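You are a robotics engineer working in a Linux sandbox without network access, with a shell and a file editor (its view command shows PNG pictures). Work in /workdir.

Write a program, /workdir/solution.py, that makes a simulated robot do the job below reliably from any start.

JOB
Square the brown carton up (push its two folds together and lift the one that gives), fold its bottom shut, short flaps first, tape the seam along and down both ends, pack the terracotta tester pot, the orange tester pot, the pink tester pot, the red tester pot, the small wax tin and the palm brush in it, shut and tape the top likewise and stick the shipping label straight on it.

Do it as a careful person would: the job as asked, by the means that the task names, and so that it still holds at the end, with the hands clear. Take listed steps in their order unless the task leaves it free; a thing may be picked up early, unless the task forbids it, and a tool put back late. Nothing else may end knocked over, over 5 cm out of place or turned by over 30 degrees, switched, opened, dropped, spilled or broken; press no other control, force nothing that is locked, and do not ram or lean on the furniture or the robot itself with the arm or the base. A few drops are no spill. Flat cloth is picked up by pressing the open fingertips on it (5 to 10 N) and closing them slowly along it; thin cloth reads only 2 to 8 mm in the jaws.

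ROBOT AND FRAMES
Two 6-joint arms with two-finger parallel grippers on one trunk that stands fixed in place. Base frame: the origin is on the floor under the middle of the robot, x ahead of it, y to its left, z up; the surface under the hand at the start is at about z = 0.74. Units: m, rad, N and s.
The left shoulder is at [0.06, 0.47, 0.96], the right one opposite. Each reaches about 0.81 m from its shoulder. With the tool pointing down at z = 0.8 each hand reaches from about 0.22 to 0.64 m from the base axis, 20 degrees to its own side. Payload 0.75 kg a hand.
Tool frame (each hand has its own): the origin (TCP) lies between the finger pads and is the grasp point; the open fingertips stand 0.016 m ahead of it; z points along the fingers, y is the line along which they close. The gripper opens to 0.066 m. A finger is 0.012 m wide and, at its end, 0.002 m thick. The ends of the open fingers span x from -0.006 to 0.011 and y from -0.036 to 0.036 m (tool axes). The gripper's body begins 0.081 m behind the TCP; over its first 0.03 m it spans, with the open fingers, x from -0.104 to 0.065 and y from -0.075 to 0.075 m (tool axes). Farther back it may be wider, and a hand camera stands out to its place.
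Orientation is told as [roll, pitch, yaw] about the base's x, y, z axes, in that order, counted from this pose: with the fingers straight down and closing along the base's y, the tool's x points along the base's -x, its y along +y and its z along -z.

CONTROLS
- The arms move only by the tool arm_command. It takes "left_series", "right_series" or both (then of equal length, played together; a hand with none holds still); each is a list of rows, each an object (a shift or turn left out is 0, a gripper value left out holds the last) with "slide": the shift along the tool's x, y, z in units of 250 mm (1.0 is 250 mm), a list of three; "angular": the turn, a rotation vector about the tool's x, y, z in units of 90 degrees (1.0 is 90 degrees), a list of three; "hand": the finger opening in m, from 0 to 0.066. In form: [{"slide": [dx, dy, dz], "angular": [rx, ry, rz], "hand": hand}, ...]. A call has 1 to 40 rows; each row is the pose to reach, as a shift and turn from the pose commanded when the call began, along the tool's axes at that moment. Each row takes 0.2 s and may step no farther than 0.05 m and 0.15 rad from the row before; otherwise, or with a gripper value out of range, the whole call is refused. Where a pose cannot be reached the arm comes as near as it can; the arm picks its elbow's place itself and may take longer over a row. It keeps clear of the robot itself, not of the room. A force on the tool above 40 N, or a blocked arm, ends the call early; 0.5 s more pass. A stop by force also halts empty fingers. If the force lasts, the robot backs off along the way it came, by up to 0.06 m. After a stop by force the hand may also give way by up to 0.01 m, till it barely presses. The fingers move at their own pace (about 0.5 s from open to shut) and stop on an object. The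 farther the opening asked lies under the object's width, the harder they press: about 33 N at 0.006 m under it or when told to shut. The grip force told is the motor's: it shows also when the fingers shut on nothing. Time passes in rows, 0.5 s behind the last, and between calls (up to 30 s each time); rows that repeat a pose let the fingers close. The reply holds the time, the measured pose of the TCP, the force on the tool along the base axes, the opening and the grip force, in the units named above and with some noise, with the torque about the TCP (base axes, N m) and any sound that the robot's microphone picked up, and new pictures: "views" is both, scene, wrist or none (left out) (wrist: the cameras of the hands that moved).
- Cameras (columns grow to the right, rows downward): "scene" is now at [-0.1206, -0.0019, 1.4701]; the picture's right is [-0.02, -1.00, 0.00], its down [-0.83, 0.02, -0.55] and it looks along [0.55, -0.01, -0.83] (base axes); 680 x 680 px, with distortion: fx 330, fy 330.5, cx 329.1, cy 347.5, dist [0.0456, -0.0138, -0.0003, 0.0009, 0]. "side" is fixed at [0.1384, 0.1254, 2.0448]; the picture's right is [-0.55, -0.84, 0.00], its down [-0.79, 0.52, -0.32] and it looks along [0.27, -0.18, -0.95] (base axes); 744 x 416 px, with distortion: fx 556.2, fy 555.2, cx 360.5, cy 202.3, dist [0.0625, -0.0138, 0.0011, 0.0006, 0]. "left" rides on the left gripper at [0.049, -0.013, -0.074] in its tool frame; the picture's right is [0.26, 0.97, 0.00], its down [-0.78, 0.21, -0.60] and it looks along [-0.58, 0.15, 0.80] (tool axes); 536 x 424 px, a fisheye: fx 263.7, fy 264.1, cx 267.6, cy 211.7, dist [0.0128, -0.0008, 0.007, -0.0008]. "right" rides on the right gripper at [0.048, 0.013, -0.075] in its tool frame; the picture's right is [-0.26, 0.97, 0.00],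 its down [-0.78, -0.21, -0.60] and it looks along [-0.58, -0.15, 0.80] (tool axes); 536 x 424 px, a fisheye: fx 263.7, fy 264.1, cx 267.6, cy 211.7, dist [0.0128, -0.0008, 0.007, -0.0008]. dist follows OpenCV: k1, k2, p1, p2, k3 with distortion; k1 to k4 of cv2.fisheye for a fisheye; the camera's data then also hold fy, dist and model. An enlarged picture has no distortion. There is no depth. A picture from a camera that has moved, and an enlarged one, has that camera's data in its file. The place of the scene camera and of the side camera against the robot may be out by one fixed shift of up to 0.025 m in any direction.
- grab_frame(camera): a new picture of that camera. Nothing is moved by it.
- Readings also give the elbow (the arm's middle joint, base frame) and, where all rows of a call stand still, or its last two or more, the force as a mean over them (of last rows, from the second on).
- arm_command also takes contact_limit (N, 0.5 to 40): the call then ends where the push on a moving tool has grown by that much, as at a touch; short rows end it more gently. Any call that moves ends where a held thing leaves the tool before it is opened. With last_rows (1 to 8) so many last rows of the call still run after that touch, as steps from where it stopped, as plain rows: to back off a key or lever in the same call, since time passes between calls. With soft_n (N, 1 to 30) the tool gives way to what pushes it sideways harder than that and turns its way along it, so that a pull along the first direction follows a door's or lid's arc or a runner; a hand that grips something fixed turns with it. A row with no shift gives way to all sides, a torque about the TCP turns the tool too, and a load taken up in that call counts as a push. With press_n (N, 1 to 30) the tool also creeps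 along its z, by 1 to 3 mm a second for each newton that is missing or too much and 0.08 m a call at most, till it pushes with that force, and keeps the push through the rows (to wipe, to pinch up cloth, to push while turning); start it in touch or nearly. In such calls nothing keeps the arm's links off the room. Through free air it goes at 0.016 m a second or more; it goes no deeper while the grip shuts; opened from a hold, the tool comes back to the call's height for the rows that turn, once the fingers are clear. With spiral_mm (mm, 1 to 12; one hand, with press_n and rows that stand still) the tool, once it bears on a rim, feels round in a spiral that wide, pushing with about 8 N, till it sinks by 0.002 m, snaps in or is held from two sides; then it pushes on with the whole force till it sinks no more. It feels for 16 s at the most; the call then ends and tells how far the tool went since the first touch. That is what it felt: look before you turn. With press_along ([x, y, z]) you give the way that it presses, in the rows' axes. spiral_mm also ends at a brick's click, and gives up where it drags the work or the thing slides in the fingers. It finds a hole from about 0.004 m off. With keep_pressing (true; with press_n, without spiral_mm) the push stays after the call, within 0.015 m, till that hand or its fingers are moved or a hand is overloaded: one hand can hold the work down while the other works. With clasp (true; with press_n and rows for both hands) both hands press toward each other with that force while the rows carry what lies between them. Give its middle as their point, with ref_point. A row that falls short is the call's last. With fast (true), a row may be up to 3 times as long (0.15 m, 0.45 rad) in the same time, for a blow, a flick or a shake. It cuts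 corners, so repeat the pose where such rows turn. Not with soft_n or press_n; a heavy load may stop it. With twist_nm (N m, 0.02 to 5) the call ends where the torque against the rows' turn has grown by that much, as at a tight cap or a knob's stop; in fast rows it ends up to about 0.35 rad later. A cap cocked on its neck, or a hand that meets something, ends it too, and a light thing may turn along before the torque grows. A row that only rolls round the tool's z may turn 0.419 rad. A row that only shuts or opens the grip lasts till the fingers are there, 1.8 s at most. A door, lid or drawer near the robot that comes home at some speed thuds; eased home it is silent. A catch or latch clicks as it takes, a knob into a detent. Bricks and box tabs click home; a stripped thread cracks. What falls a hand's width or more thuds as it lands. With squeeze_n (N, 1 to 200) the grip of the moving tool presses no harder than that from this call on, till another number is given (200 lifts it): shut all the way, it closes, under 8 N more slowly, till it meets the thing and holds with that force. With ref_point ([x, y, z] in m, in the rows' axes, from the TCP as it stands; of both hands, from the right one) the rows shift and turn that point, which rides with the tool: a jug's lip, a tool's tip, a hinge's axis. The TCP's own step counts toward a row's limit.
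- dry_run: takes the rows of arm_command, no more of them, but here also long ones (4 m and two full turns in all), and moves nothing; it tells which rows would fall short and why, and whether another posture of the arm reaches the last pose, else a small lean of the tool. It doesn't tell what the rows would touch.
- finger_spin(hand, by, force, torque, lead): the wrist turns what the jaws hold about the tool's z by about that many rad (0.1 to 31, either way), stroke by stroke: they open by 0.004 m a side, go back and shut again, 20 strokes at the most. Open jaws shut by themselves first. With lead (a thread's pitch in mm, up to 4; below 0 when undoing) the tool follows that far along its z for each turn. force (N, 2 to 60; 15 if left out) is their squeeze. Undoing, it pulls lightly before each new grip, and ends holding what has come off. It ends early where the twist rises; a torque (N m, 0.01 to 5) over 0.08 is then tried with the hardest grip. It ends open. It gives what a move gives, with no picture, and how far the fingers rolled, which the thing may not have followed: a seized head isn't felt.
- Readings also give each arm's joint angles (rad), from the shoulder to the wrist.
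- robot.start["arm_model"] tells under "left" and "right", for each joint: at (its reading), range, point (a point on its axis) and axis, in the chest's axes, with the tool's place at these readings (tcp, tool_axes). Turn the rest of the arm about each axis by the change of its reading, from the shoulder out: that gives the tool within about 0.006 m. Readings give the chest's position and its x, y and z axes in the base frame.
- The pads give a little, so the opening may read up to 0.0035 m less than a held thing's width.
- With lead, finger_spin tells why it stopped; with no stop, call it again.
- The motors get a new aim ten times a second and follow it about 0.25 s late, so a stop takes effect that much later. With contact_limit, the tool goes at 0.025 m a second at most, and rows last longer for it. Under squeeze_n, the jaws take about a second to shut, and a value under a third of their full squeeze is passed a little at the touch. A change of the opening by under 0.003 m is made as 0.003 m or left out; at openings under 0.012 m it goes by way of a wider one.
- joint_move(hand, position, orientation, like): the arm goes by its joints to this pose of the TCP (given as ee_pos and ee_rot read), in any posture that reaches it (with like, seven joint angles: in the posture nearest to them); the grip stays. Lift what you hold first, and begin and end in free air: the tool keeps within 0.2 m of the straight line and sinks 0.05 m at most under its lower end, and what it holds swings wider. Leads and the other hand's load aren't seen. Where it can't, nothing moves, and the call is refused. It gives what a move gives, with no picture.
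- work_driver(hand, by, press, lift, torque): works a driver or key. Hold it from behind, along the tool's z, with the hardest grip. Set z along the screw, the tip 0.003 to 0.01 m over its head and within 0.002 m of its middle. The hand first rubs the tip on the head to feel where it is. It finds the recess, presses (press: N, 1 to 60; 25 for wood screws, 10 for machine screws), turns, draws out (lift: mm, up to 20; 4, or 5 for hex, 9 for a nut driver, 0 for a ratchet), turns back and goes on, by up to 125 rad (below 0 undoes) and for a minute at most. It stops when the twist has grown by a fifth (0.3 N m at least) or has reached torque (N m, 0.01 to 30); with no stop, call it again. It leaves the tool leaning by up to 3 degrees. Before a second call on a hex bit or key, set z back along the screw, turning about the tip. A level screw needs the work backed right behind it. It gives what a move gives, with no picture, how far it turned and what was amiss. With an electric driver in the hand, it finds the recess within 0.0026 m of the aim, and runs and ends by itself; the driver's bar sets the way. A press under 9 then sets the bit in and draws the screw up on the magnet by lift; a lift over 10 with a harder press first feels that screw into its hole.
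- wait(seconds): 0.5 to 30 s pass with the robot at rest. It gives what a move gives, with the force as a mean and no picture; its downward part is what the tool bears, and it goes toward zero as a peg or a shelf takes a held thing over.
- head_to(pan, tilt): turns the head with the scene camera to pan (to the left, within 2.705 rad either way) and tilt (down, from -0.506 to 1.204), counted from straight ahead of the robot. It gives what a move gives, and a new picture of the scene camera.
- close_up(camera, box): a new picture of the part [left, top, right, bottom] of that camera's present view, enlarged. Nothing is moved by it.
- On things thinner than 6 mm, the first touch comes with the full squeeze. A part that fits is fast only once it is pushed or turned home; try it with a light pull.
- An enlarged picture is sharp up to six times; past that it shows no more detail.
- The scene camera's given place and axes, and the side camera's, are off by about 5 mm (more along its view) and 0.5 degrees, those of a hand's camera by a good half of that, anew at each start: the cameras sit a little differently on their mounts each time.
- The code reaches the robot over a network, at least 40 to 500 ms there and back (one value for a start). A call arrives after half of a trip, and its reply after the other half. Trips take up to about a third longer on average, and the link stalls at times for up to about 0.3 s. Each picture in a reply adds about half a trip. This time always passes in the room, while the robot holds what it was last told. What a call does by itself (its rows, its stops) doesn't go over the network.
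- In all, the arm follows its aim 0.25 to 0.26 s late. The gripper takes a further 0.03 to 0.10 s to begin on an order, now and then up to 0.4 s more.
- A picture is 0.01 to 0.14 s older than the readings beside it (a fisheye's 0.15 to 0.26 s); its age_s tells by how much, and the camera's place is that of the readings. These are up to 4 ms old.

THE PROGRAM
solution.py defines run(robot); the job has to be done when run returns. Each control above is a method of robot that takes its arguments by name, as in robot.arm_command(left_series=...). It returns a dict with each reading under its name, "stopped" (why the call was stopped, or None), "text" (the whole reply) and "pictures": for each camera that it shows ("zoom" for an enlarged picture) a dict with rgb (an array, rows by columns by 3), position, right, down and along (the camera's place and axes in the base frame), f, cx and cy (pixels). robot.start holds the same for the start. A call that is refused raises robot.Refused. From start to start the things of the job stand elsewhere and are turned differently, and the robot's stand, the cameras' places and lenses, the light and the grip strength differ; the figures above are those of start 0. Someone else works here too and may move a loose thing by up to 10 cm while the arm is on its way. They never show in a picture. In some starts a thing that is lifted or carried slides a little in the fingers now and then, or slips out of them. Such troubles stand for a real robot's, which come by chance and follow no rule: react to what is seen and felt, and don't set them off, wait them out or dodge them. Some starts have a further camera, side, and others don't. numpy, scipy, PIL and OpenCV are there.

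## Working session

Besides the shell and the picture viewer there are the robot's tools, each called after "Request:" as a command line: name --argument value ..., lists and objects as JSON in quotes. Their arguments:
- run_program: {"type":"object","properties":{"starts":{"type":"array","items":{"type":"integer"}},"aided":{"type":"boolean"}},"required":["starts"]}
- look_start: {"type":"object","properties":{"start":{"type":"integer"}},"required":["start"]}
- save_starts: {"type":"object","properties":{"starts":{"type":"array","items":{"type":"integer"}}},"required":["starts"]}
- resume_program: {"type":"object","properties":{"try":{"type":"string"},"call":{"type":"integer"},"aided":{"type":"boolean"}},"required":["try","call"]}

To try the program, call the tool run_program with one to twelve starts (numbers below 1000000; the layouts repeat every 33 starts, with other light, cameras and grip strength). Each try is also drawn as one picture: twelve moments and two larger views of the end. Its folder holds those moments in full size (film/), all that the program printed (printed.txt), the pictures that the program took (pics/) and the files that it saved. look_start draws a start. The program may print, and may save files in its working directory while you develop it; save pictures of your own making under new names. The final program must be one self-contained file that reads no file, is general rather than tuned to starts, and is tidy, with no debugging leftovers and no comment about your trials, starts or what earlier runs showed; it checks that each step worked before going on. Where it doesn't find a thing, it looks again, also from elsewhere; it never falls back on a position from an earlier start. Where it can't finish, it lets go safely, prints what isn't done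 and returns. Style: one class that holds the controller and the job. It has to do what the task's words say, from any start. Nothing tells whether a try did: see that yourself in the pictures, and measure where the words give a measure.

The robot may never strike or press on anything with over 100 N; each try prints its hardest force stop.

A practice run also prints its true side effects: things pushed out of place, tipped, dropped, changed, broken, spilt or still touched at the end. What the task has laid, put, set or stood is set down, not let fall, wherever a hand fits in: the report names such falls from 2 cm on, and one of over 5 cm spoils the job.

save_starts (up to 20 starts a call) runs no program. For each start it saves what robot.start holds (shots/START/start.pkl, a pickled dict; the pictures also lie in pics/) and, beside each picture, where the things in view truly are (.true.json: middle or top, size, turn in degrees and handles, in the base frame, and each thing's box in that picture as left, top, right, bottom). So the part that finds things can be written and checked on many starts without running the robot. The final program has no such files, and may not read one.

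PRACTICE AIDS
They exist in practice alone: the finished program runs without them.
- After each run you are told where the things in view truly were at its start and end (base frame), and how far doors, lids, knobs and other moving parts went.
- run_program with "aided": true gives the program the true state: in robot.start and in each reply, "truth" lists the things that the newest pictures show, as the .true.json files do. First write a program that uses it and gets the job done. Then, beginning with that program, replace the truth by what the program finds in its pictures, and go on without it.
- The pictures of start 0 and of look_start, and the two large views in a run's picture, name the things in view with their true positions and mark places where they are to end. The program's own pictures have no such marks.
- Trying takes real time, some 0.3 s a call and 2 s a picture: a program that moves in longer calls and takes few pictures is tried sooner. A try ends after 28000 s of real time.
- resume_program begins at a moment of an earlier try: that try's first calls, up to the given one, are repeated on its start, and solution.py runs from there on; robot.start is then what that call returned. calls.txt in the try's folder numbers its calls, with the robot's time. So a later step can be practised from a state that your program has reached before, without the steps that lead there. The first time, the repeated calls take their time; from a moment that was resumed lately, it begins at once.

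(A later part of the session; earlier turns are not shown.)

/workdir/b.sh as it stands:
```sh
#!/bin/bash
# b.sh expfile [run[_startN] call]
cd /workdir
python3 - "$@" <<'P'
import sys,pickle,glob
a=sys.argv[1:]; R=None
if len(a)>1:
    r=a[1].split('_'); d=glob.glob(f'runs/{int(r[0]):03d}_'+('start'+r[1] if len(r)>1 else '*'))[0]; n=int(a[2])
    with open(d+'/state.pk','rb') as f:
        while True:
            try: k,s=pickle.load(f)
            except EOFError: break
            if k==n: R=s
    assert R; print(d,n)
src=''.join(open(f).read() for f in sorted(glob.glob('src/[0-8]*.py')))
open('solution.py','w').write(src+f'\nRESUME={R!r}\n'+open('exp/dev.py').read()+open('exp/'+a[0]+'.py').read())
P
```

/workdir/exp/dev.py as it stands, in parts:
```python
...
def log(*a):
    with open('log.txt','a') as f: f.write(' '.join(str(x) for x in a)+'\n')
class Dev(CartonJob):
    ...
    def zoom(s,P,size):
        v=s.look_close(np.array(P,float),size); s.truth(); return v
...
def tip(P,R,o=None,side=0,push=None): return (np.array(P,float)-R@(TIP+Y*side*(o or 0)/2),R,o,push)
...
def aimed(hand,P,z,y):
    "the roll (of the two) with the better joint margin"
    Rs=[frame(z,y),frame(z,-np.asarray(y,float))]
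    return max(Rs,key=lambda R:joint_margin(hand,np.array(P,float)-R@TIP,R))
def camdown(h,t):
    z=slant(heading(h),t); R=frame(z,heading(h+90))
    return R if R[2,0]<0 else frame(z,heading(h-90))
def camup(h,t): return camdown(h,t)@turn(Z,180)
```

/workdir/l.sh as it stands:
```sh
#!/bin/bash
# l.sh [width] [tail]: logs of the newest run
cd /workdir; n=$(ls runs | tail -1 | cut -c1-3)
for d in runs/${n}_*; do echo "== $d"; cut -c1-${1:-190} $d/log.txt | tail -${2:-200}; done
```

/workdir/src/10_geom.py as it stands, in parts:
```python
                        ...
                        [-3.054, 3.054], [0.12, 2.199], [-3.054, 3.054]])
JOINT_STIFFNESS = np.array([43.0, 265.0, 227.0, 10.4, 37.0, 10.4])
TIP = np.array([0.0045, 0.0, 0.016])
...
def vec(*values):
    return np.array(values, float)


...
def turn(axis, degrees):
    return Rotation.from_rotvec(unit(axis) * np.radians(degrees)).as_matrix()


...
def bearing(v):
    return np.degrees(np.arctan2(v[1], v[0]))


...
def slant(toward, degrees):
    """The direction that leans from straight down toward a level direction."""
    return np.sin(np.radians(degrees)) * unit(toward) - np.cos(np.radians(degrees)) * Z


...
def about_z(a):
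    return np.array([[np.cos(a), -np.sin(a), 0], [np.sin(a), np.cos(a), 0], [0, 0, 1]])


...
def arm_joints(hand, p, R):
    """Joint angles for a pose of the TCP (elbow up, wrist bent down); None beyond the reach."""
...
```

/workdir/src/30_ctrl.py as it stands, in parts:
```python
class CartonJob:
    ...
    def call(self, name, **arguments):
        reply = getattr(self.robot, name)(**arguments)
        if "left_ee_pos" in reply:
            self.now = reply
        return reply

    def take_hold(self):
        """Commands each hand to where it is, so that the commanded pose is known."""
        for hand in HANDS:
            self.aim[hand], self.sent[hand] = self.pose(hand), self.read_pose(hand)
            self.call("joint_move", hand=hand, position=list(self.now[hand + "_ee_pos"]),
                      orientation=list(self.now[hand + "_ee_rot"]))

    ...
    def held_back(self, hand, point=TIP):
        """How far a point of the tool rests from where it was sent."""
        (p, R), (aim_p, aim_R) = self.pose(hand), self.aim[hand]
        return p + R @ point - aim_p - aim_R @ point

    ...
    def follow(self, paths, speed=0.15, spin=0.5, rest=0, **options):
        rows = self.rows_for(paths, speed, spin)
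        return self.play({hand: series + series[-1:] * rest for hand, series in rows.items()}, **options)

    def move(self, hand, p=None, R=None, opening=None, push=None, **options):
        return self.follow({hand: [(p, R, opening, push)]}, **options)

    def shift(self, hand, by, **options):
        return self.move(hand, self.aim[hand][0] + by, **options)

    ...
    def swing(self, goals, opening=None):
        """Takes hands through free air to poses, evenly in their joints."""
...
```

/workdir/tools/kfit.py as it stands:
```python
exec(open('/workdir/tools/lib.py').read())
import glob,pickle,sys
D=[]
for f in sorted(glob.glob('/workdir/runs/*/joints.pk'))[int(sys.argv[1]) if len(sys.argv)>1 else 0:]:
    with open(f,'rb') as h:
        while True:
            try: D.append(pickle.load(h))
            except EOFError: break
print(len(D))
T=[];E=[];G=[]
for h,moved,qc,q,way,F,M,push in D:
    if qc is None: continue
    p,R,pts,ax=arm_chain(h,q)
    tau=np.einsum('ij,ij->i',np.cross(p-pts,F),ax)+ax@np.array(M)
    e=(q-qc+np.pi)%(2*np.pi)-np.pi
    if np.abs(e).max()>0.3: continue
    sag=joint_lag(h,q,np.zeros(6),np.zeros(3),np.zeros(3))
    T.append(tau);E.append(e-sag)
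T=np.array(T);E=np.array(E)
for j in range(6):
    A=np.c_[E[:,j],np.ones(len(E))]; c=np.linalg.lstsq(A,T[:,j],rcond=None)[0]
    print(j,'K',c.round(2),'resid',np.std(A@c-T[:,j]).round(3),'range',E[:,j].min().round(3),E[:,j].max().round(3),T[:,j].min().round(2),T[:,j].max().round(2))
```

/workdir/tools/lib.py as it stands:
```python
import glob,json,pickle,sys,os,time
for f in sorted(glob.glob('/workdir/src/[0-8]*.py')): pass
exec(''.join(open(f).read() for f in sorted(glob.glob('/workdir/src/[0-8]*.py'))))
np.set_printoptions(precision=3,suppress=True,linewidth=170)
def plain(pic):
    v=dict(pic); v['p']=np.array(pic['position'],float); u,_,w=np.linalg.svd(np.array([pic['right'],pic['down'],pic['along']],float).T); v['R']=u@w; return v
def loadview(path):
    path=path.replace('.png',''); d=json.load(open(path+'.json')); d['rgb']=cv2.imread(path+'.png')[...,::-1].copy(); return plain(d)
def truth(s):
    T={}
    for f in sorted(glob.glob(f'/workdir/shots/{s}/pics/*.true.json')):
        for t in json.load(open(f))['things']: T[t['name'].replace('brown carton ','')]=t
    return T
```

```bash
cd /workdir; cat > exp/e16.py <<'E'
def script(b):
    b.quiet=True
    for P,R in ((vec(.30,-.28,.74),camup(60,20)),(vec(.62,-.33,.74),camdown(20,30)),(vec(.33,-.57,.74),camup(0,5)@turn(Z,70))):
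        b.swing({'right':tip(P+.14*Z,R)[:2]},0.0)
        b.move('right',*tip(P+.004*Z,R))
        for d in (-.012*Z,-.025*Z,-.025*Z+.02*X,-.025*Z-.02*X,-.025*Z+.025*Y,-.025*Z-.025*Y,-.025*Z):
            b.move('right',*tip(P+d,R),speed=0.05)
            log(d,np.round(b.held_back('right')*1000),b.now['right_force'],b.now['right_moment'])
        b.move('right',*tip(P+.14*Z,R))
E
./b.sh e16 17 33
```

```text
runs/017_start22 33
```

Request:
resume_program --try "017_start22" --call 33 --aided true

```text
start 22: the program ran to its end; ended at 161 s after 30 calls; force stops 16, the hardest at 72 N; side effects: none; picture: runs/020_start22/film.png
truly, at the start (base frame, m): brown carton middle [0.48, -0.005, 0.742], turned -90.0 degrees; terracotta tester pot middle [0.656, 0.117, 0.766], turned 44.0 degrees; brown carton inside top [0.435, -0.005, 0.823], turned -90.0 degrees; orange tester pot middle [0.316, 0.181, 0.766], turned 121.0 degrees; pink tester pot middle [0.449, 0.139, 0.766], turned -119.0 degrees; red tester pot middle [0.467, 0.268, 0.766], turned -69.0 degrees; small wax tin middle [0.548, 0.328, 0.754], turned -126.0 degrees; palm brush middle [0.35, 0.31, 0.771], turned 65.0 degrees; shipping label middle [0.64, 0.225, 0.815], turned -90.0 degrees; brown carton left bottom flap middle [0.393, 0.025, 0.748], turned to 0.0 degrees (shut 90.0, open 0.0); brown carton front bottom flap middle [0.389, -0.005, 0.742], turned to 0.0 degrees (shut 90.0, open 0.0); brown carton left wall middle [0.48, 0.025, 0.748], turned to 2.0 degrees (shut 90.0, open 0.0); brown carton back bottom flap middle [0.389, -0.165, 0.751], turned to 0.0 degrees (shut 90.0, open 0.0); brown carton back wall middle [0.48, -0.165, 0.751], turned to 178.0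 degrees (shut 90.0, open 0.0); brown carton left top flap middle [0.567, 0.025, 0.748], turned to 0.0 degrees (shut 90.0, open 0.0); brown carton front top flap middle [0.571, -0.005, 0.742], turned to 0.0 degrees (shut 90.0, open 0.0)
truly, at the end (base frame, m): brown carton middle [0.48, -0.005, 0.742], turned -90.0 degrees; terracotta tester pot middle [0.656, 0.117, 0.766], turned 44.0 degrees; brown carton inside top [0.435, -0.005, 0.823], turned -90.0 degrees; orange tester pot middle [0.316, 0.181, 0.766], turned 121.0 degrees; pink tester pot middle [0.449, 0.139, 0.766], turned -119.0 degrees; red tester pot middle [0.467, 0.268, 0.766], turned -69.0 degrees; small wax tin middle [0.548, 0.328, 0.754], turned -126.0 degrees; palm brush middle [0.35, 0.31, 0.771], turned 65.0 degrees; shipping label middle [0.64, 0.225, 0.815], turned -90.0 degrees; spindle middle [0.415, -0.665, 0.808], turned -90.0 degrees; spindle middle [0.415, -0.725, 0.808], turned -90.0 degrees; red tape gun middle [0.505, -0.423, 0.769], turned 11.0 degrees; cracked spindle middle [0.57, -0.753, 0.818], turned -90.0 degrees; spindle middle [0.57, -0.803, 0.818], turned -90.0 degrees; gallery finial middle [0.57, -0.855, 0.891], turned -90.0 degrees; top rail middle [0.57, -0.855, 0.869], turned -90.0 degrees
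truly, parts that move: brown carton left bottom flap turns from 90 (shut) to 0 (open) degrees: 0 at the start, 0 to 0 on the way, 0 at the end; brown carton front bottom flap turns from 90 (shut) to 0 (open) degrees: 0 at the start, 0 to 0 on the way, 0 at the end; brown carton left wall turns from 90 (shut) to 0 (open) degrees: 2 at the start, 2 to 2 on the way, 2 at the end; brown carton back bottom flap turns from 90 (shut) to 0 (open) degrees: 0 at the start, 0 to 0 on the way, 0 at the end; brown carton back wall turns from 90 (shut) to 0 (open) degrees: 178 at the start, 178 to 178 on the way, 178 at the end; brown carton left top flap turns from 90 (shut) to 0 (open) degrees: 0 at the start, 0 to 0 on the way, 0 at the end; brown carton front top flap turns from 90 (shut) to 0 (open) degrees: 0 at the start, 0 to 0 on the way, 0 at the end; brown carton right bottom flap turns from 90 (shut) to 0 (open) degrees: -0 at the start, -0 to -0 on the way, -0 at the end
```

```bash
cd /workdir; ./l.sh; python3 tools/kfit.py
```

```text
== runs/020_start22
#36 t=111 r tip=[ 0.3   -0.278  0.743] d=[0 0 0] dR=[0 0 0] F=[-2 -1  3] o=0.1 g=0
    ['stopped in row 2 (right hand): the force on the tool passed its limit at 65 N (the readings are from after the']
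[-0.    -0.    -0.012] [ 0.  0. -0.] [-2.2, -1.3, 3.1] [0.14, 0.05, 0.03]
#37 t=112 r tip=[ 0.301 -0.278  0.743] d=[0 0 0] dR=[0 0 0] F=[-3 -2  4] o=0.4 g=1
    ['stopped in row 3 (right hand): the force on the tool passed its limit at 49 N (the readings are from after the']
[-0.    -0.    -0.025] [-0.  0. -0.] [-3.2, -2.0, 4.1] [-0.03, -0.02, -0.04]
#38 t=114 r tip=[ 0.302 -0.279  0.743] d=[0 0 0] dR=[0 0 0] F=[-2 -2  5] o=0.4 g=2
    ['stopped in row 3 (right hand): the force on the tool passed its limit at 53 N (the readings are from after the']
[ 0.02   0.    -0.025] [-0. -0. -0.] [-2.3, -2.2, 4.8] [0.06, 0.06, -0.04]
#39 t=115 r tip=[ 0.303 -0.279  0.743] d=[0 0 0] dR=[0 0 0] F=[-2 -3  3] o=0.0 g=0
    ["right hand out of reach, approached as far as the arm can: row 4 (row 4: the arm would meet the robot's body; ", 'stopped in row 4 (right hand): the force on the tool passed its limit 
[-0.02  -0.    -0.025] [ 0. -0.  0.] [-1.6, -2.8, 3.1] [0.13, -0.01, 0.0]
#40 t=116 r tip=[ 0.305 -0.279  0.743] d=[0 0 0] dR=[0 0 0] F=[-3 -2  5] o=0.4 g=1
    ['stopped in row 3 (right hand): the force on the tool passed its limit at 56 N (the readings are from after the']
[ 0.     0.025 -0.025] [-0. -0.  0.] [-3.3, -1.8, 4.9] [0.09, 0.06, 0.0]
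#41 t=118 r tip=[ 0.305 -0.279  0.743] d=[0 0 0] dR=[0 0 0] F=[-2 -2  5] o=1.3 g=0
    ['stopped in row 4 (right hand): the force on the tool passed its limit at 60 N (the readings are from after the']
[-0.    -0.025 -0.025] [-0. -0. -0.] [-1.9, -1.8, 4.9] [0.09, 0.04, 0.11]
#42 t=119 r tip=[ 0.305 -0.279  0.743] d=[0 0 0] dR=[0 0 0] F=[-3 -2  5] o=1.5 g=1
    ['stopped in row 3 (right hand): the force on the tool passed its limit at 56 N (the readings are from after the']
[-0.    -0.    -0.025] [-0. -0.  0.] [-3.4, -2.0, 5.1] [0.09, 0.06, 0.02]
[-0.    -0.    -0.012] [ 6.  4. 14.] [-8.1, -0.6, 8.7] [-0.07, 0.18, 0.03]
[-0.    -0.    -0.025] [ 9.  4. 27.] [-22.3, -5.3, 24.5] [-0.12, 0.55, 0.01]
#48 t=133 r tip=[ 0.635 -0.323  0.743] d=[0 0 0] dR=[0 0 0] F=[5 2 1] o=0.0 g=0
    ['stopped in row 2 (right hand): the force on the tool passed its limit at 40 N (the readings are from after the']
[ 0.02   0.    -0.025] [-0.  0. -0.] [5.3, 1.6, 1.2] [-0.03, 0.23, 0.01]
[-0.02  -0.    -0.025] [17.  4. 28.] [11.0, 1.2, -0.3] [0.06, -0.11, -0.02]
#50 t=136 r tip=[ 0.627 -0.322  0.743] d=[0 0 0] dR=[0 0 0] F=[4 0 3] o=0.0 g=0
    ['stopped in row 4 (right hand): the force on the tool passed its limit at 41 N (the readings are from after the']
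[ 0.     0.025 -0.025] [-0.  0.  0.] [4.5, 0.4, 3.0] [-0.05, 0.2, 0.0]
[-0.    -0.025 -0.025] [ 7. 31. 28.] [-1.2, 7.0, 10.9] [0.14, 0.06, -0.02]
[-0.    -0.    -0.025] [ 8.  6. 27.] [-20.9, -6.3, 21.0] [-0.09, 0.4, 0.01]
#56 t=151 r tip=[ 0.333 -0.572  0.741] d=[0 0 0] dR=[0 0 0] F=[-1  2  6] o=1.6 g=1
    ['stopped in row 2 (right hand): the force on the tool passed its limit at 43 N (the readings are from after the']
[-0.    -0.    -0.012] [-0.  0.  0.] [-0.9, 2.0, 5.5] [-0.02, 0.04, -0.01]
#57 t=152 r tip=[ 0.333 -0.572  0.742] d=[0 0 0] dR=[0 0 0] F=[0 0 5] o=1.6 g=1
    ['stopped in row 3 (right hand): the force on the tool passed its limit at 50 N (the readings are from after the']
[-0.    -0.    -0.025] [0. 0. 0.] [0.1, 0.1, 4.8] [0.03, 0.02, -0.06]
#58 t=154 r tip=[ 0.338 -0.573  0.741] d=[0 0 0] dR=[0 0 0] F=[-2  1  6] o=2.5 g=1
    ['stopped in row 4 (right hand): the force on the tool passed its limit at 62 N (the readings are from after the']
[ 0.02   0.    -0.025] [0. 0. 0.] [-2.0, 1.2, 5.5] [0.01, 0.06, 0.0]
#59 t=156 r tip=[ 0.337 -0.573  0.742] d=[0 0 0] dR=[0 0 0] F=[-5  2  4] o=1.9 g=0
    ['stopped in row 4 (right hand): the force on the tool passed its limit at 72 N (the readings are from after the']
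[-0.02  -0.    -0.025] [ 0. -0.  0.] [-5.0, 1.9, 3.9] [0.02, -0.07, 0.05]
#60 t=157 r tip=[ 0.337 -0.573  0.742] d=[0 0 0] dR=[0 0 0] F=[-2  0  8] o=2.9 g=2
    ['stopped in row 4 (right hand): the force on the tool passed its limit at 56 N (the readings are from after the']
[ 0.     0.025 -0.025] [-0. -0.  0.] [-1.5, -0.5, 7.5] [-0.01, 0.09, 0.01]
#61 t=158 r tip=[ 0.337 -0.573  0.742] d=[0 0 0] dR=[0 0 0] F=[ 1 -1  7] o=2.5 g=1
    ['stopped in row 3 (right hand): the force on the tool passed its limit at 55 N (the readings are from after the']
[-0.    -0.025 -0.025] [ 0. -0.  0.] [1.0, -0.6, 7.2] [0.13, 0.28, 0.05]
#62 t=159 r tip=[ 0.337 -0.573  0.742] d=[0 0 0] dR=[0 0 0] F=[-1  0  8] o=2.7 g=1
    ['stopped in row 3 (right hand): the force on the tool passed its limit at 68 N (the readings are from after the']
[-0.    -0.    -0.025] [ 0. -0.  0.] [-0.9, 0.3, 8.4] [0.04, 0.23, 0.02]
42
0 K [65.1  -0.02] resid 0.48 range -0.005 0.058 -1.27 4.09
1 K [152.4    0.71] resid 1.864 range -0.063 0.025 -9.76 3.94
2 K [157.44   0.17] resid 0.726 range -0.03 0.017 -4.43 3.37
3 K [22.93  0.05] resid 0.317 range -0.014 0.024 -0.7 1.23
4 K [70.12  0.32] resid 0.889 range -0.022 0.014 -2.58 2.94
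5 K [ 5.67 -0.01] resid 0.095 range -0.013 0.031 -0.3 0.17
```

```bash
cd /workdir; cat > exp/e16.py <<'E'
def script(b):
    b.quiet=True
    for P,R in ((vec(.33,-.25,.74),camup(60,20)),(vec(.60,-.27,.74),camup(20,30)),(vec(.64,-.42,.74),camdown(-50,25))):
        b.swing({'right':tip(P+.14*Z,R)[:2]},0.0)
        b.move('right',*tip(P+.008*Z,R))
        b.move('right',*tip(P+.003*Z,R),speed=0.02)
        for d in (-12*Z,-18*Z,-15*Z+8*X,-15*Z-8*X,-15*Z+6*Y,-15*Z-6*Y,-15*Z,0*Z):
            b.move('right',push=d,rest=1)
            log(d,np.round(b.held_back('right')*1000),b.now['right_force'],b.now['right_moment'])
        b.move('right',*tip(P+.14*Z,R))
E
./b.sh e16 17 33
```

```text
runs/017_start22 33
```

Request:
resume_program --try "017_start22" --call 33 --aided true

```text
start 22: the program ran to its end; ended at 129 s after 12 calls; force stops 0; side effects: none; picture: runs/021_start22/film.png
truly, at the start (base frame, m): brown carton middle [0.48, -0.005, 0.742], turned -90.0 degrees; terracotta tester pot middle [0.656, 0.117, 0.766], turned 44.0 degrees; brown carton inside top [0.435, -0.005, 0.823], turned -90.0 degrees; orange tester pot middle [0.316, 0.181, 0.766], turned 121.0 degrees; pink tester pot middle [0.449, 0.139, 0.766], turned -119.0 degrees; red tester pot middle [0.467, 0.268, 0.766], turned -69.0 degrees; small wax tin middle [0.548, 0.328, 0.754], turned -126.0 degrees; palm brush middle [0.35, 0.31, 0.771], turned 65.0 degrees; shipping label middle [0.64, 0.225, 0.815], turned -90.0 degrees; brown carton left bottom flap middle [0.393, 0.025, 0.748], turned to 0.0 degrees (shut 90.0, open 0.0); brown carton front bottom flap middle [0.389, -0.005, 0.742], turned to 0.0 degrees (shut 90.0, open 0.0); brown carton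 left wall middle [0.48, 0.025, 0.748], turned to 2.0 degrees (shut 90.0, open 0.0); brown carton back bottom flap middle [0.389, -0.165, 0.751], turned to 0.0 degrees (shut 90.0, open 0.0); brown carton back wall middle [0.48, -0.165, 0.751], turned to 178.0 degrees (shut 90.0, open 0.0); brown carton left top flap middle [0.567, 0.025, 0.748], turned to 0.0 degrees (shut 90.0, open 0.0); brown carton front top flap middle [0.571, -0.005, 0.742], turned to 0.0 degrees (shut 90.0, open 0.0)
truly, at the end (base frame, m): brown carton middle [0.48, -0.005, 0.742], turned -90.0 degrees; terracotta tester pot middle [0.656, 0.117, 0.766], turned 44.0 degrees; brown carton inside top [0.435, -0.005, 0.823], turned -90.0 degrees; orange tester pot middle [0.316, 0.181, 0.766], turned 121.0 degrees; pink tester pot middle [0.449, 0.139, 0.766], turned -119.0 degrees; red tester pot middle [0.467, 0.268, 0.766], turned -69.0 degrees; small wax tin middle [0.548, 0.328, 0.754], turned -126.0 degrees; palm brush middle [0.35, 0.31, 0.771], turned 65.0 degrees; shipping label middle [0.64, 0.225, 0.815], turned -90.0 degrees; brown carton back bottom flap middle [0.389, -0.165, 0.751], turned to 0.0 degrees (shut 90.0, open 0.0); brown carton back wall middle [0.48, -0.165, 0.751], turned to 178.0 degrees (shut 90.0, open 0.0); red tape gun middle [0.514, -0.416, 0.769], turned 10.0 degrees; brown carton back top flap middle [0.571, -0.165, 0.751], turned to 0.0 degrees (shut 90.0, open 0.0); brown carton front bottom flap middle [0.389, -0.005, 0.742], turned to 0.0 degrees (shut 90.0, open 0.0); brown carton left bottom flap middle [0.393, 0.025, 0.748], turned to 0.0 degrees (shut 90.0, open 0.0); brown carton left wall middle [0.48, 0.025, 0.748], turned to 2.0 degrees (shut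 90.0, open 0.0)
truly, parts that move: brown carton left bottom flap turns from 90 (shut) to 0 (open) degrees: 0 at the start, 0 to 0 on the way, 0 at the end; brown carton front bottom flap turns from 90 (shut) to 0 (open) degrees: 0 at the start, 0 to 0 on the way, 0 at the end; brown carton left wall turns from 90 (shut) to 0 (open) degrees: 2 at the start, 2 to 2 on the way, 2 at the end; brown carton back bottom flap turns from 90 (shut) to 0 (open) degrees: 0 at the start, 0 to 0 on the way, 0 at the end; brown carton back wall turns from 90 (shut) to 0 (open) degrees: 178 at the start, 178 to 178 on the way, 178 at the end; brown carton left top flap turns from 90 (shut) to 0 (open) degrees: 0 at the start, 0 to 0 on the way, 0 at the end; brown carton front top flap turns from 90 (shut) to 0 (open) degrees: 0 at the start, 0 to 0 on the way, 0 at the end; brown carton right bottom flap turns from 90 (shut) to 0 (open) degrees: -0 at the start, -0 to -0 on the way, -0 at the end
```

```bash
cd /workdir; ./l.sh; python3 tools/kfit.py
```

```text
== runs/021_start22
[ -0.  -0. -12.] [-2. -0. -1.] [-0.1, -2.0, 10.4] [0.02, 0.1, -0.01]
[ -0.  -0. -18.] [-2. -0. -1.] [-1.9, -2.1, 12.9] [0.14, 0.15, -0.04]
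[  8.   0. -15.] [-1. -0. -1.] [-15.8, -1.5, 19.0] [0.04, 0.23, 0.04]
[ -8.  -0. -15.] [-2.  1. -1.] [11.4, -4.1, 11.2] [-0.05, -0.33, -0.18]
[  0.   6. -15.] [-3.  1. -1.] [3.0, -9.6, 11.4] [-0.02, 0.11, 0.08]
[ -0.  -6. -15.] [-4.  1. -1.] [-2.8, 6.8, 14.5] [0.28, 0.44, 0.1]
[ -0.  -0. -15.] [-3.  1. -1.] [-1.2, -1.3, 10.6] [0.13, 0.05, -0.06]
[0. 0. 0.] [-2.  0. -1.] [-1.5, -1.1, 1.2] [0.03, 0.07, 0.02]
Traceback (most recent call last):
  File "solution.py", line 585, in run
  File "solution.py", line 600, in script
  File "solution.py", line 473, in swing
  File "solution.py", line 449, in follow
  File "solution.py", line 565, in play
  File "solution.py", line 421, in play
  File "solution.py", line 413, in led_rows
RuntimeError: the right hand can't reach [ 0.585 -0.273  0.892]
66
0 K [72.22 -0.1 ] resid 0.419 range -0.042 0.058 -3.73 4.09
1 K [146.68   0.41] resid 1.563 range -0.063 0.025 -9.76 3.94
2 K [156.45   0.22] resid 0.722 range -0.032 0.017 -5.34 3.37
3 K [9.94 0.01] resid 0.279 range -0.026 0.046 -0.7 1.23
4 K [71.07  0.16] resid 0.779 range -0.034 0.032 -2.97 2.94
5 K [1.76 0.  ] resid 0.088 range -0.041 0.031 -0.3 0.17
```

```bash
cd /workdir; sed -i 's/JOINT_STIFFNESS = np.array(\[43.0,/JOINT_STIFFNESS = np.array([60.0,/' src/10_geom.py; cat >> exp/dev.py <<'E'
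def flatframe(b):
    e=about_z(b.flat[2])[:,0]; n=np.cross(e,Z); L=vec(*b.flat[:2],0.74)-0.19*e
    return L,e,n,(lambda d,w,z:L+d*e+w*n+z*Z)
E
cat > exp/e17.py <<'E'
def script(b):
    L,e,n,at=flatframe(b); w=-0.028; o=0.02
    RL=camup(bearing(e),25); RR=aimed('right',at(.39,w,0.01),slant(-e,25),n)
    log(RR[:,0],arm_joints('right',at(.39,w,0.01),RR))
    b.swing({'left':tip(at(-.012,w,.1),RL)[:2],'right':tip(at(.392,w,.1),RR)[:2]},o)
    b.follow({'left':[tip(at(-.010,w,.003),RL)],'right':[tip(at(.39,w,.007),RR)]},speed=0.08)
    b.follow({'left':[tip(at(-.004,w,.002),RL,push=-3*Z)],'right':[tip(at(.384,w,.007),RR)]},speed=0.03)
    C=at(.19,0,.04); F=18
    b.follow({'left':[(None,None,None,F*e-4*Z)],'right':[(None,None,None,-F*e)]})
    b.zoom(C,0.55)
    for a0,a1 in((2,6),(6,12),(12,25),(25,45)):
        b.follow({'right':[tip(at(.224+.16*np.cos(a),w,.0015+.16*np.sin(a)),RR) for a in np.radians(np.linspace(a0,a1,4)[1:])]},speed=0.03)
        b.zoom(C,0.55)
E
./b.sh e17 17 33
```

```text
runs/017_start22 33
```

Request:
resume_program --try "017_start22" --call 33 --aided true

```text
start 22: the program ran to its end; ended at 121 s after 13 calls; force stops 0; side effects: none; picture: runs/022_start22/film.png
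truly, at the start (base frame, m): brown carton middle [0.48, -0.005, 0.742], turned -90.0 degrees; terracotta tester pot middle [0.656, 0.117, 0.766], turned 44.0 degrees; brown carton inside top [0.435, -0.005, 0.823], turned -90.0 degrees; orange tester pot middle [0.316, 0.181, 0.766], turned 121.0 degrees; pink tester pot middle [0.449, 0.139, 0.766], turned -119.0 degrees; red tester pot middle [0.467, 0.268, 0.766], turned -69.0 degrees; small wax tin middle [0.548, 0.328, 0.754], turned -126.0 degrees; palm brush middle [0.35, 0.31, 0.771], turned 65.0 degrees; shipping label middle [0.64, 0.225, 0.815], turned -90.0 degrees; brown carton left bottom flap middle [0.393, 0.025, 0.748], turned to 0.0 degrees (shut 90.0, open 0.0); brown carton front bottom flap middle [0.389, -0.005, 0.742], turned to 0.0 degrees (shut 90.0, open 0.0); brown carton left wall middle [0.48, 0.025, 0.748], turned to 2.0 degrees (shut 90.0, open 0.0); brown carton back bottom flap middle [0.389, -0.165, 0.751], turned to 0.0 degrees (shut 90.0, open 0.0); brown carton back wall middle [0.48, -0.165, 0.751], turned to 178.0 degrees (shut 90.0, open 0.0); brown carton left top flap middle [0.567, 0.025, 0.748], turned to 0.0 degrees (shut 90.0, open 0.0); brown carton front top flap middle [0.571, -0.005, 0.742], turned to 0.0 degrees (shut 90.0, open 0.0)
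truly, at the end (base frame, m): brown carton middle [0.473, -0.053, 0.742], turned -88.0 degrees; terracotta tester pot middle [0.656, 0.117, 0.766], turned 44.0 degrees; brown carton inside top [0.429, -0.054, 0.824], turned -88.0 degrees; orange tester pot middle [0.316, 0.181, 0.766], turned 121.0 degrees; pink tester pot middle [0.42, 0.12, 0.766], turned -171.0 degrees; red tester pot middle [0.467, 0.268, 0.766], turned -69.0 degrees; small wax tin middle [0.548, 0.328, 0.754], turned -126.0 degrees; palm brush middle [0.35, 0.31, 0.771], turned 65.0 degrees; shipping label middle [0.64, 0.225, 0.815], turned -90.0 degrees; brown carton left wall middle [0.472, -0.023, 0.748], turned to 2.0 degrees (shut 90.0, open 0.0); brown carton left bottom flap middle [0.385, -0.025, 0.748], turned to 0.0 degrees (shut 90.0, open 0.0); brown carton front bottom flap middle [0.382, -0.056, 0.742], turned to -0.0 degrees (shut 90.0, open 0.0); brown carton left top flap middle [0.56, -0.02, 0.748], turned to 0.0 degrees (shut 90.0, open 0.0); brown carton front top flap middle [0.564, -0.05, 0.742], turned to 0.1 degrees (shut 90.0, open 0.0); brown carton back wall middle [0.478, -0.212, 0.751], turned to 178.0 degrees (shut 90.0, open 0.0); brown carton back bottom flap middle [0.387, -0.215, 0.751], turned to 0.0 degrees (shut 90.0, open 0.0)
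truly, parts that move: brown carton left bottom flap turns from 90 (shut) to 0 (open) degrees: 0 at the start, 0 to 0 on the way, 0 at the end; brown carton front bottom flap turns from 90 (shut) to 0 (open) degrees: 0 at the start, 0 to 0 on the way, -0 at the end; brown carton left wall turns from 90 (shut) to 0 (open) degrees: 2 at the start, 2 to 2 on the way, 2 at the end; brown carton back bottom flap turns from 90 (shut) to 0 (open) degrees: 0 at the start, 0 to 0 on the way, 0 at the end; brown carton back wall turns from 90 (shut) to 0 (open) degrees: 178 at the start, 178 to 178 on the way, 178 at the end; brown carton left top flap turns from 90 (shut) to 0 (open) degrees: 0 at the start, 0 to 0 on the way, 0 at the end; brown carton front top flap turns from 90 (shut) to 0 (open) degrees: 0 at the start, 0 to 0.1 on the way, 0.1 at the end; brown carton right bottom flap turns from 90 (shut) to 0 (open) degrees: -0 at the start, -0 to -0 on the way, 0 at the end
```

```bash
cd /workdir; ./l.sh; python3 tools/m.py last -k zoom -c 3 -s 480
```

```text
== runs/022_start22
[-0.008 -0.906 -0.423] [ 0.219  0.727  1.635  0.626  0.779 -1.796]
#34 t=106 l tip=[0.508 0.114 0.84 ] d=[-1 -2  0] dR=[0 0 0] F=[-9  5  1] o=19.9 g=0
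#34 t=106 r tip=[ 0.503 -0.287  0.839] d=[-2  2 -1] dR=[0 0 0] F=[-9 -2  2] o=19.9 g=0
#35 t=108 l tip=[0.509 0.113 0.744] d=[ 1 -1  1] dR=[0 0 0] F=[-5  4  3] o=19.9 g=0
#35 t=108 r tip=[ 0.504 -0.286  0.748] d=[-1  1  1] dR=[0 0 0] F=[1 0 3] o=19.9 g=0
#36 t=109 l tip=[0.51  0.112 0.74 ] d=[ 1  5 -2] dR=[1 0 0] F=[-9  8  7] o=20.4 g=1
#36 t=109 r tip=[ 0.504 -0.281  0.746] d=[-1  0 -1] dR=[0 0 0] F=[-8 -4  3] o=19.9 g=0
#37 t=112 l tip=[0.453 0.019 0.759] d=[-55 -88  17] dR=[-9  5  0] F=[ 1 -1  1] o=19.9 g=0
#37 t=112 r tip=[ 0.48  -0.19   0.765] d=[-25  91  18] dR=[10  4 -1] F=[-5 -3  1] o=19.9 g=0
  @38 brown carton [0.473, -0.053, 0.742] y-88.0 t0 | Bb=0 Bt=0 Bw=178 Fb=-0 Lb=0 Lw=2 Rb=0
#39 t=113 r tip=[ 0.48  -0.187  0.778] d=[-24  93  20] dR=[10  3 -1] F=[ 1  0 -5] o=19.9 g=0
  @40 brown carton [0.473, -0.053, 0.742] y-88.0 t0 | Bb=0 Bt=0 Bw=178 Fb=-0 Lb=0 Lw=2 Rb=0
#41 t=115 r tip=[ 0.479 -0.182  0.797] d=[-26  95  22] dR=[11  4 -1] F=[-1 -1 -5] o=19.9 g=0
  @42 brown carton [0.473, -0.053, 0.742] y-88.0 t0 | Bb=0 Bt=0 Bw=178 Fb=-0 Lb=0 Lt=0 Lw=2
#43 t=118 r tip=[ 0.475 -0.168  0.834] d=[-30  98  25] dR=[12  4 -1] F=[ 0 -1 -5] o=19.9 g=0
  @44 brown carton [0.473, -0.053, 0.742] y-88.0 t0 | Bb=0 Bt=0 Bw=178 Fb=-0 Lb=0 Lt=0 Lw=2
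#45 t=121 r tip=[ 0.466 -0.131  0.883] d=[-39 103  28] dR=[13  5  0] F=[-1  0 -4] o=19.9 g=0
  @46 brown carton [0.473, -0.053, 0.742] y-88.0 t0 | Bb=0 Bw=178 Fb=-0 Ft=0 Lb=0 Lt=0 Lw=2
runs/022_start22 5
```

```bash
cd /workdir; cat > exp/e17.py <<'E'
def script(b):
    L,e,n,at=flatframe(b); w=-0.028; o=0.02
    RL=camup(bearing(e),25); RR=aimed('right',at(.39,w,0.01),slant(-e,25),n)
    b.swing({'left':tip(at(-.012,w,.1),RL)[:2],'right':tip(at(.392,w,.1),RR)[:2]},o)
    b.follow({'left':[tip(at(-.010,w,.003),RL)],'right':[tip(at(.39,w,.006),RR)]},speed=0.08)
    b.follow({'left':[tip(at(-.004,w,.001),RL,push=-3*Z)],'right':[tip(at(.384,w,.005),RR)]},speed=0.03)
    C=at(.19,0,.04)
    b.follow({'left':[(None,None)],'right':[(None,None)]},rest=12,clasp=True,press_n=15)
    log(b.now['text'][-700:])
    b.zoom(C,0.55)
    for a0,a1 in((2,8),(8,20)):
        b.follow({'left':[(None,None)]*3,'right':[tip(at(.224+.16*np.cos(a),w,.16*np.sin(a)),RR) for a in np.radians(np.linspace(a0,a1,4)[1:])]},speed=0.02,clasp=True,press_n=15)
        b.zoom(C,0.55)
E
./b.sh e17 17 33
```

```text
runs/017_start22 33
```

Request:
resume_program --try "017_start22" --call 33 --aided true

```text
start 22: the program ran to its end; ended at 117 s after 9 calls; force stops 0; side effects: kit carton is still touched; kit carton right is still touched; kit carton back is still touched; kit carton left is still touched; picture: runs/023_start22/film.png
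truly, at the start (base frame, m): brown carton middle [0.48, -0.005, 0.742], turned -90.0 degrees; terracotta tester pot middle [0.656, 0.117, 0.766], turned 44.0 degrees; brown carton inside top [0.435, -0.005, 0.823], turned -90.0 degrees; orange tester pot middle [0.316, 0.181, 0.766], turned 121.0 degrees; pink tester pot middle [0.449, 0.139, 0.766], turned -119.0 degrees; red tester pot middle [0.467, 0.268, 0.766], turned -69.0 degrees; small wax tin middle [0.548, 0.328, 0.754], turned -126.0 degrees; palm brush middle [0.35, 0.31, 0.771], turned 65.0 degrees; shipping label middle [0.64, 0.225, 0.815], turned -90.0 degrees; brown carton left bottom flap middle [0.393, 0.025, 0.748], turned to 0.0 degrees (shut 90.0, open 0.0); brown carton front bottom flap middle [0.389, -0.005, 0.742], turned to 0.0 degrees (shut 90.0, open 0.0); brown carton left wall middle [0.48, 0.025, 0.748], turned to 2.0 degrees (shut 90.0, open 0.0); brown carton back bottom flap middle [0.389, -0.165, 0.751], turned to 0.0 degrees (shut 90.0, open 0.0); brown carton back wall middle [0.48, -0.165, 0.751], turned to 178.0 degrees (shut 90.0, open 0.0); brown carton left top flap middle [0.567, 0.025, 0.748], turned to 0.0 degrees (shut 90.0, open 0.0); brown carton front top flap middle [0.571, -0.005, 0.742], turned to 0.0 degrees (shut 90.0, open 0.0)
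truly, at the end (base frame, m): brown carton middle [0.496, -0.005, 0.742], turned -92.0 degrees; terracotta tester pot middle [0.656, 0.117, 0.766], turned 44.0 degrees; brown carton inside top [0.451, -0.004, 0.824], turned -92.0 degrees; orange tester pot middle [0.316, 0.181, 0.766], turned 121.0 degrees; pink tester pot middle [0.449, 0.139, 0.766], turned -119.0 degrees; red tester pot middle [0.467, 0.268, 0.766], turned -69.0 degrees; small wax tin middle [0.548, 0.328, 0.754], turned -126.0 degrees; palm brush middle [0.35, 0.31, 0.771], turned 65.0 degrees; shipping label middle [0.64, 0.225, 0.815], turned -90.0 degrees; brown carton left wall middle [0.497, 0.03, 0.77], turned to 17.7 degrees (shut 90.0, open 0.0); brown carton right wall middle [0.491, -0.192, 0.766], turned to 17.7 degrees (shut 90.0, open 0.0); brown carton right top flap middle [0.578, -0.194, 0.766], turned to -0.0 degrees (shut 90.0, open 0.0); brown carton left top flap middle [0.584, 0.027, 0.77], turned to 0.0 degrees (shut 90.0, open 0.0); brown carton back wall middle [0.492, -0.157, 0.794], turned to 162.3 degrees (shut 90.0, open 0.0); brown carton back top flap middle [0.583, -0.16, 0.794], turned to 0.0 degrees (shut 90.0, open 0.0); red tape gun middle [0.514, -0.416, 0.769], turned 10.0 degrees
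truly, parts that move: brown carton left bottom flap turns from 90 (shut) to 0 (open) degrees: 0 at the start, 0 to 0 on the way, 0 at the end; brown carton front bottom flap turns from 90 (shut) to 0 (open) degrees: 0 at the start, 0 to 0 on the way, 0 at the end; brown carton left wall turns from 90 (shut) to 0 (open) degrees: 2 at the start, 2 to 17.7 on the way, 17.7 at the end; brown carton back bottom flap turns from 90 (shut) to 0 (open) degrees: 0 at the start, 0 to 0 on the way, 0 at the end; brown carton back wall turns from 90 (shut) to 0 (open) degrees: 178 at the start, 162.3 to 178 on the way, 162.3 at the end; brown carton left top flap turns from 90 (shut) to 0 (open) degrees: 0 at the start, 0 to 0 on the way, 0 at the end; brown carton front top flap turns from 90 (shut) to 0 (open) degrees: 0 at the start, 0 to 0 on the way, 0 at the end; brown carton right bottom flap turns from 90 (shut) to 0 (open) degrees: -0 at the start, -0 to -0 on the way, -0 at the end
```

```bash
cd /workdir; ./l.sh 400; python3 tools/m.py last -k zoom -c 3 -s 480
```

```text
== runs/023_start22
#34 t=106 l tip=[0.508 0.114 0.84 ] d=[-1 -2  0] dR=[0 0 0] F=[-9  5  1] o=19.9 g=0
#34 t=106 r tip=[ 0.503 -0.287  0.839] d=[-2  2 -1] dR=[0 0 0] F=[-9 -2  2] o=19.9 g=0
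#35 t=108 l tip=[0.508 0.112 0.744] d=[ 0 -1  1] dR=[0 0 0] F=[-7  4  3] o=19.9 g=0
#35 t=108 r tip=[ 0.503 -0.285  0.747] d=[-1  2  1] dR=[0 0 0] F=[-1  0  3] o=19.9 g=0
#36 t=109 l tip=[0.509 0.112 0.74 ] d=[ 1  5 -1] dR=[1 0 0] F=[-12   9   9] o=20.6 g=2
#36 t=109 r tip=[ 0.504 -0.281  0.745] d=[0 0 0] dR=[0 0 0] F=[-8 -4  4] o=19.9 g=0
#37 t=112 l tip=[0.525 0.108 0.74 ] d=[17  1 -1] dR=[2 0 1] F=[-17  21  16] o=21.1 g=4
#37 t=112 r tip=[ 0.514 -0.28   0.742] d=[ 9  1 -3] dR=[-1  0 -2] F=[-10 -16   7] o=19.6 g=0
0.529, 0.939, 0.0, 1.154, 0.44, 0.895, 1.883]
left_elbow: [0.2991, 0.3298, 1.089]
right_ee_pos: [0.5075, -0.2757, 0.7514]
right_ee_rot: [-0.023, -0.335, 1.601]
right_force: [-10.2, -15.6, 7.0]
right_mean force: [-9.81, -11.52, 4.69]
right_moment: [-0.1, -0.11, 0.09]
right_opening: 0.0196
right_grasp_force: 0.0
right_joint angles: [0.281, 0.726, 0.0, 1.595, 0.468, 0.766, -1.648]
right_elbow: [0.2941, -0.4019, 1.1449]
left joints allow a turn about the tool's z of: [4.887, -1.047]
right joints allow a turn about the tool's z of: [4.712, -1.396]
chest position: [-0.0004, 0.0001, 0.9601]
chest axes: [[1.0, 0.0, 0.0005], [0.0, 1.0, -0.0001], [-0.0005, 0.0001, 1.0]]
head pan, tilt: [-0.201, 0.901]
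  @38 brown carton [0.487, -0.001, 0.742] y-92.0 t0 | red tape gun [0.514, -0.416, 0.769] y10.0 t0 | Bt=0 Bw=178 Ft=0 Lb=0 Lt=0 Lw=2
#39 t=114 l tip=[0.53  0.107 0.74 ] d=[21  0 -1] dR=[2 0 2] F=[-15  21  15] o=20.8 g=3
#39 t=114 r tip=[ 0.516 -0.28   0.754] d=[11 -1 -9] dR=[-2  1 -3] F=[ -2 -14  -5] o=19.9 g=0
  @40 brown carton [0.492, -0.003, 0.742] y-92.0 t0 | red tape gun [0.514, -0.416, 0.769] y10.0 t0 | Bt=0 Bw=175 Ft=0 Lb=0 Lt=0 Lw=5
#41 t=117 l tip=[0.533 0.106 0.74 ] d=[25 -2 -1] dR=[2 0 2] F=[-15  23  16] o=21.1 g=4
#41 t=117 r tip=[ 0.523 -0.275  0.788] d=[18 -4 -7] dR=[-2  0 -4] F=[ -1 -16  -3] o=19.9 g=0
  @42 brown carton [0.496, -0.005, 0.742] y-92.0 t0 | red tape gun [0.514, -0.416, 0.769] y10.0 t0 | Bt=0 Bw=162 Ft=0 Lb=0 Lt=0 Lw=18
runs/023_start22 3
```

```bash
cd /workdir; cat > exp/e18.py <<'E'
def script(b):
    L,e,n,at=flatframe(b); w=-0.028; o=0.02
    RR=b.aim['right'][1]; C=at(.15,0,.08)
    arc=lambda a:tip(at(.224+.16*np.cos(a),w,.16*np.sin(a)),RR)
    for a0,a1,F in((20,40,10),(40,60,7),(60,80,6)):
        b.follow({'left':[(None,None)]*3,'right':[arc(a) for a in np.radians(np.linspace(a0,a1,4)[1:])]},speed=0.04,clasp=True,press_n=F)
        b.zoom(C,0.55)
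    b.take_hold()
    b.shift('right',0.05*e,speed=0.04); b.zoom(C,0.55)
    b.shift('right',0.05*e,speed=0.04); b.zoom(C,0.55)
    b.call('wait',seconds=20); b.zoom(C,0.55)
E
./b.sh e18 23 42
```

```text
runs/023_start22 42
```

Request:
resume_program --try "023_start22" --call 42 --aided true

```text
start 22: the program ran to its end; ended at 153 s after 14 calls; force stops 0; side effects: none; picture: runs/024_start22/film.png
truly, at the start (base frame, m): brown carton middle [0.48, -0.005, 0.742], turned -90.0 degrees; terracotta tester pot middle [0.656, 0.117, 0.766], turned 44.0 degrees; brown carton inside top [0.435, -0.005, 0.823], turned -90.0 degrees; orange tester pot middle [0.316, 0.181, 0.766], turned 121.0 degrees; pink tester pot middle [0.449, 0.139, 0.766], turned -119.0 degrees; red tester pot middle [0.467, 0.268, 0.766], turned -69.0 degrees; small wax tin middle [0.548, 0.328, 0.754], turned -126.0 degrees; palm brush middle [0.35, 0.31, 0.771], turned 65.0 degrees; shipping label middle [0.64, 0.225, 0.815], turned -90.0 degrees; brown carton left bottom flap middle [0.393, 0.025, 0.748], turned to 0.0 degrees (shut 90.0, open 0.0); brown carton front bottom flap middle [0.389, -0.005, 0.742], turned to 0.0 degrees (shut 90.0, open 0.0); brown carton left wall middle [0.48, 0.025, 0.748], turned to 2.0 degrees (shut 90.0, open 0.0); brown carton back bottom flap middle [0.389, -0.165, 0.751], turned to 0.0 degrees (shut 90.0, open 0.0); brown carton back wall middle [0.48, -0.165, 0.751], turned to 178.0 degrees (shut 90.0, open 0.0); brown carton left top flap middle [0.567, 0.025, 0.748], turned to 0.0 degrees (shut 90.0, open 0.0); brown carton front top flap middle [0.571, -0.005, 0.742], turned to 0.0 degrees (shut 90.0, open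 0.0)
truly, at the end (base frame, m): brown carton middle [0.501, -0.008, 0.742], turned -92.0 degrees; terracotta tester pot middle [0.656, 0.117, 0.766], turned 44.0 degrees; brown carton inside top [0.457, -0.006, 0.823], turned -92.0 degrees; orange tester pot middle [0.316, 0.181, 0.766], turned 121.0 degrees; pink tester pot middle [0.449, 0.139, 0.766], turned -119.0 degrees; red tester pot middle [0.467, 0.268, 0.766], turned -69.0 degrees; small wax tin middle [0.548, 0.328, 0.754], turned -126.0 degrees; palm brush middle [0.35, 0.31, 0.771], turned 65.0 degrees; shipping label middle [0.64, 0.225, 0.815], turned -90.0 degrees; brown carton left wall middle [0.503, 0.036, 0.788], turned to 32.3 degrees (shut 90.0, open 0.0); brown carton left top flap middle [0.59, 0.032, 0.788], turned to 0.0 degrees (shut 90.0, open 0.0); brown carton back wall middle [0.496, -0.143, 0.831], turned to 147.7 degrees (shut 90.0, open 0.0); brown carton back top flap middle [0.587, -0.146, 0.831], turned to 0.0 degrees (shut 90.0, open 0.0); brown carton front top flap middle [0.592, -0.011, 0.743], turned to 1.2 degrees (shut 90.0, open 0.0); brown carton right wall middle [0.494, -0.186, 0.785], turned to 32.3 degrees (shut 90.0, open 0.0); brown carton left bottom flap middle [0.415, 0.039, 0.788], turned to 0.0 degrees (shut 90.0, open 0.0)
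truly, parts that move: brown carton left bottom flap turns from 90 (shut) to 0 (open) degrees: 0 at the start, 0 to 0 on the way, 0 at the end; brown carton front bottom flap turns from 90 (shut) to 0 (open) degrees: 0 at the start, 0 to 0 on the way, 0 at the end; brown carton left wall turns from 90 (shut) to 0 (open) degrees: 2 at the start, 2 to 89.6 on the way, 32.3 at the end; brown carton back bottom flap turns from 90 (shut) to 0 (open) degrees: 0 at the start, 0 to 0 on the way, 0 at the end; brown carton back wall turns from 90 (shut) to 0 (open) degrees: 178 at the start, 90.4 to 178 on the way, 147.7 at the end; brown carton left top flap turns from 90 (shut) to 0 (open) degrees: 0 at the start, 0 to 0 on the way, 0 at the end; brown carton front top flap turns from 90 (shut) to 0 (open) degrees: 0 at the start, 0 to 1.2 on the way, 1.2 at the end; brown carton right bottom flap turns from 90 (shut) to 0 (open) degrees: -0 at the start, -0 to -0 on the way, -0 at the end
```

```bash
cd /workdir; ./l.sh 200; python3 tools/m.py last -k zoom -c 3 -s 480
```

```text
== runs/024_start22
#43 t=120 l tip=[0.533 0.106 0.74 ] d=[25 -2 -1] dR=[2 0 2] F=[-8 18 14] o=20.8 g=3
#43 t=120 r tip=[ 0.526 -0.239  0.85 ] d=[21  4  7] dR=[-1 -1 -3] F=[ -3 -13   5] o=19.9 g=0
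  @44 brown carton [0.497, -0.006, 0.742] y-91.0 t0 | Bt=0 Bw=136 Ft=0 Lt=0 Lw=44 Rt=-0 Rw=44
#45 t=122 l tip=[0.533 0.105 0.74 ] d=[25 -2 -1] dR=[2 0 2] F=[-8 19 14] o=20.7 g=2
#45 t=122 r tip=[ 0.521 -0.176  0.892] d=[16 25 13] dR=[ 0 -1 -2] F=[ -7 -11  12] o=19.9 g=0
  @46 brown carton [0.497, -0.007, 0.743] y-91.0 t1 | Bt=0 Bw=108 Ft=0 Lt=0 Lw=72 Rt=-0 Rw=72
#47 t=125 l tip=[0.535 0.103 0.74 ] d=[27 -4 -1] dR=[1 0 4] F=[-3 16  9] o=20.7 g=2
#47 t=125 r tip=[ 0.526 -0.137  0.902] d=[20 11  4] dR=[-1  0 -2] F=[-13 -18   6] o=20.6 g=2
  @48 brown carton [0.496, -0.011, 0.745] y-92.0 t2 | Bt=0 Bw=92 Lb=0 Lt=0 Lw=88 Rt=-0 Rw=88
#51 t=129 r tip=[ 0.523 -0.181  0.901] d=[1 0 0] dR=[0 0 0] F=[12  6  0] o=19.9 g=0
  @52 brown carton [0.501, -0.008, 0.742] y-92.0 t0 | Bb=0 Bt=0 Bw=148 Ft=1 Lb=0 Lt=0 Lw=32
#53 t=132 r tip=[ 0.522 -0.232  0.9  ] d=[ 0  0 -1] dR=[0 0 0] F=[12  5 -1] o=19.9 g=0
  @54 brown carton [0.501, -0.008, 0.742] y-92.0 t0 | Bt=0 Bw=148 Ft=1 Lb=0 Lt=0 Lw=32
  @56 brown carton [0.501, -0.008, 0.742] y-92.0 t0 | Bt=0 Bw=148 Ft=1 Lb=0 Lt=0 Lw=32
runs/024_start22 7
```

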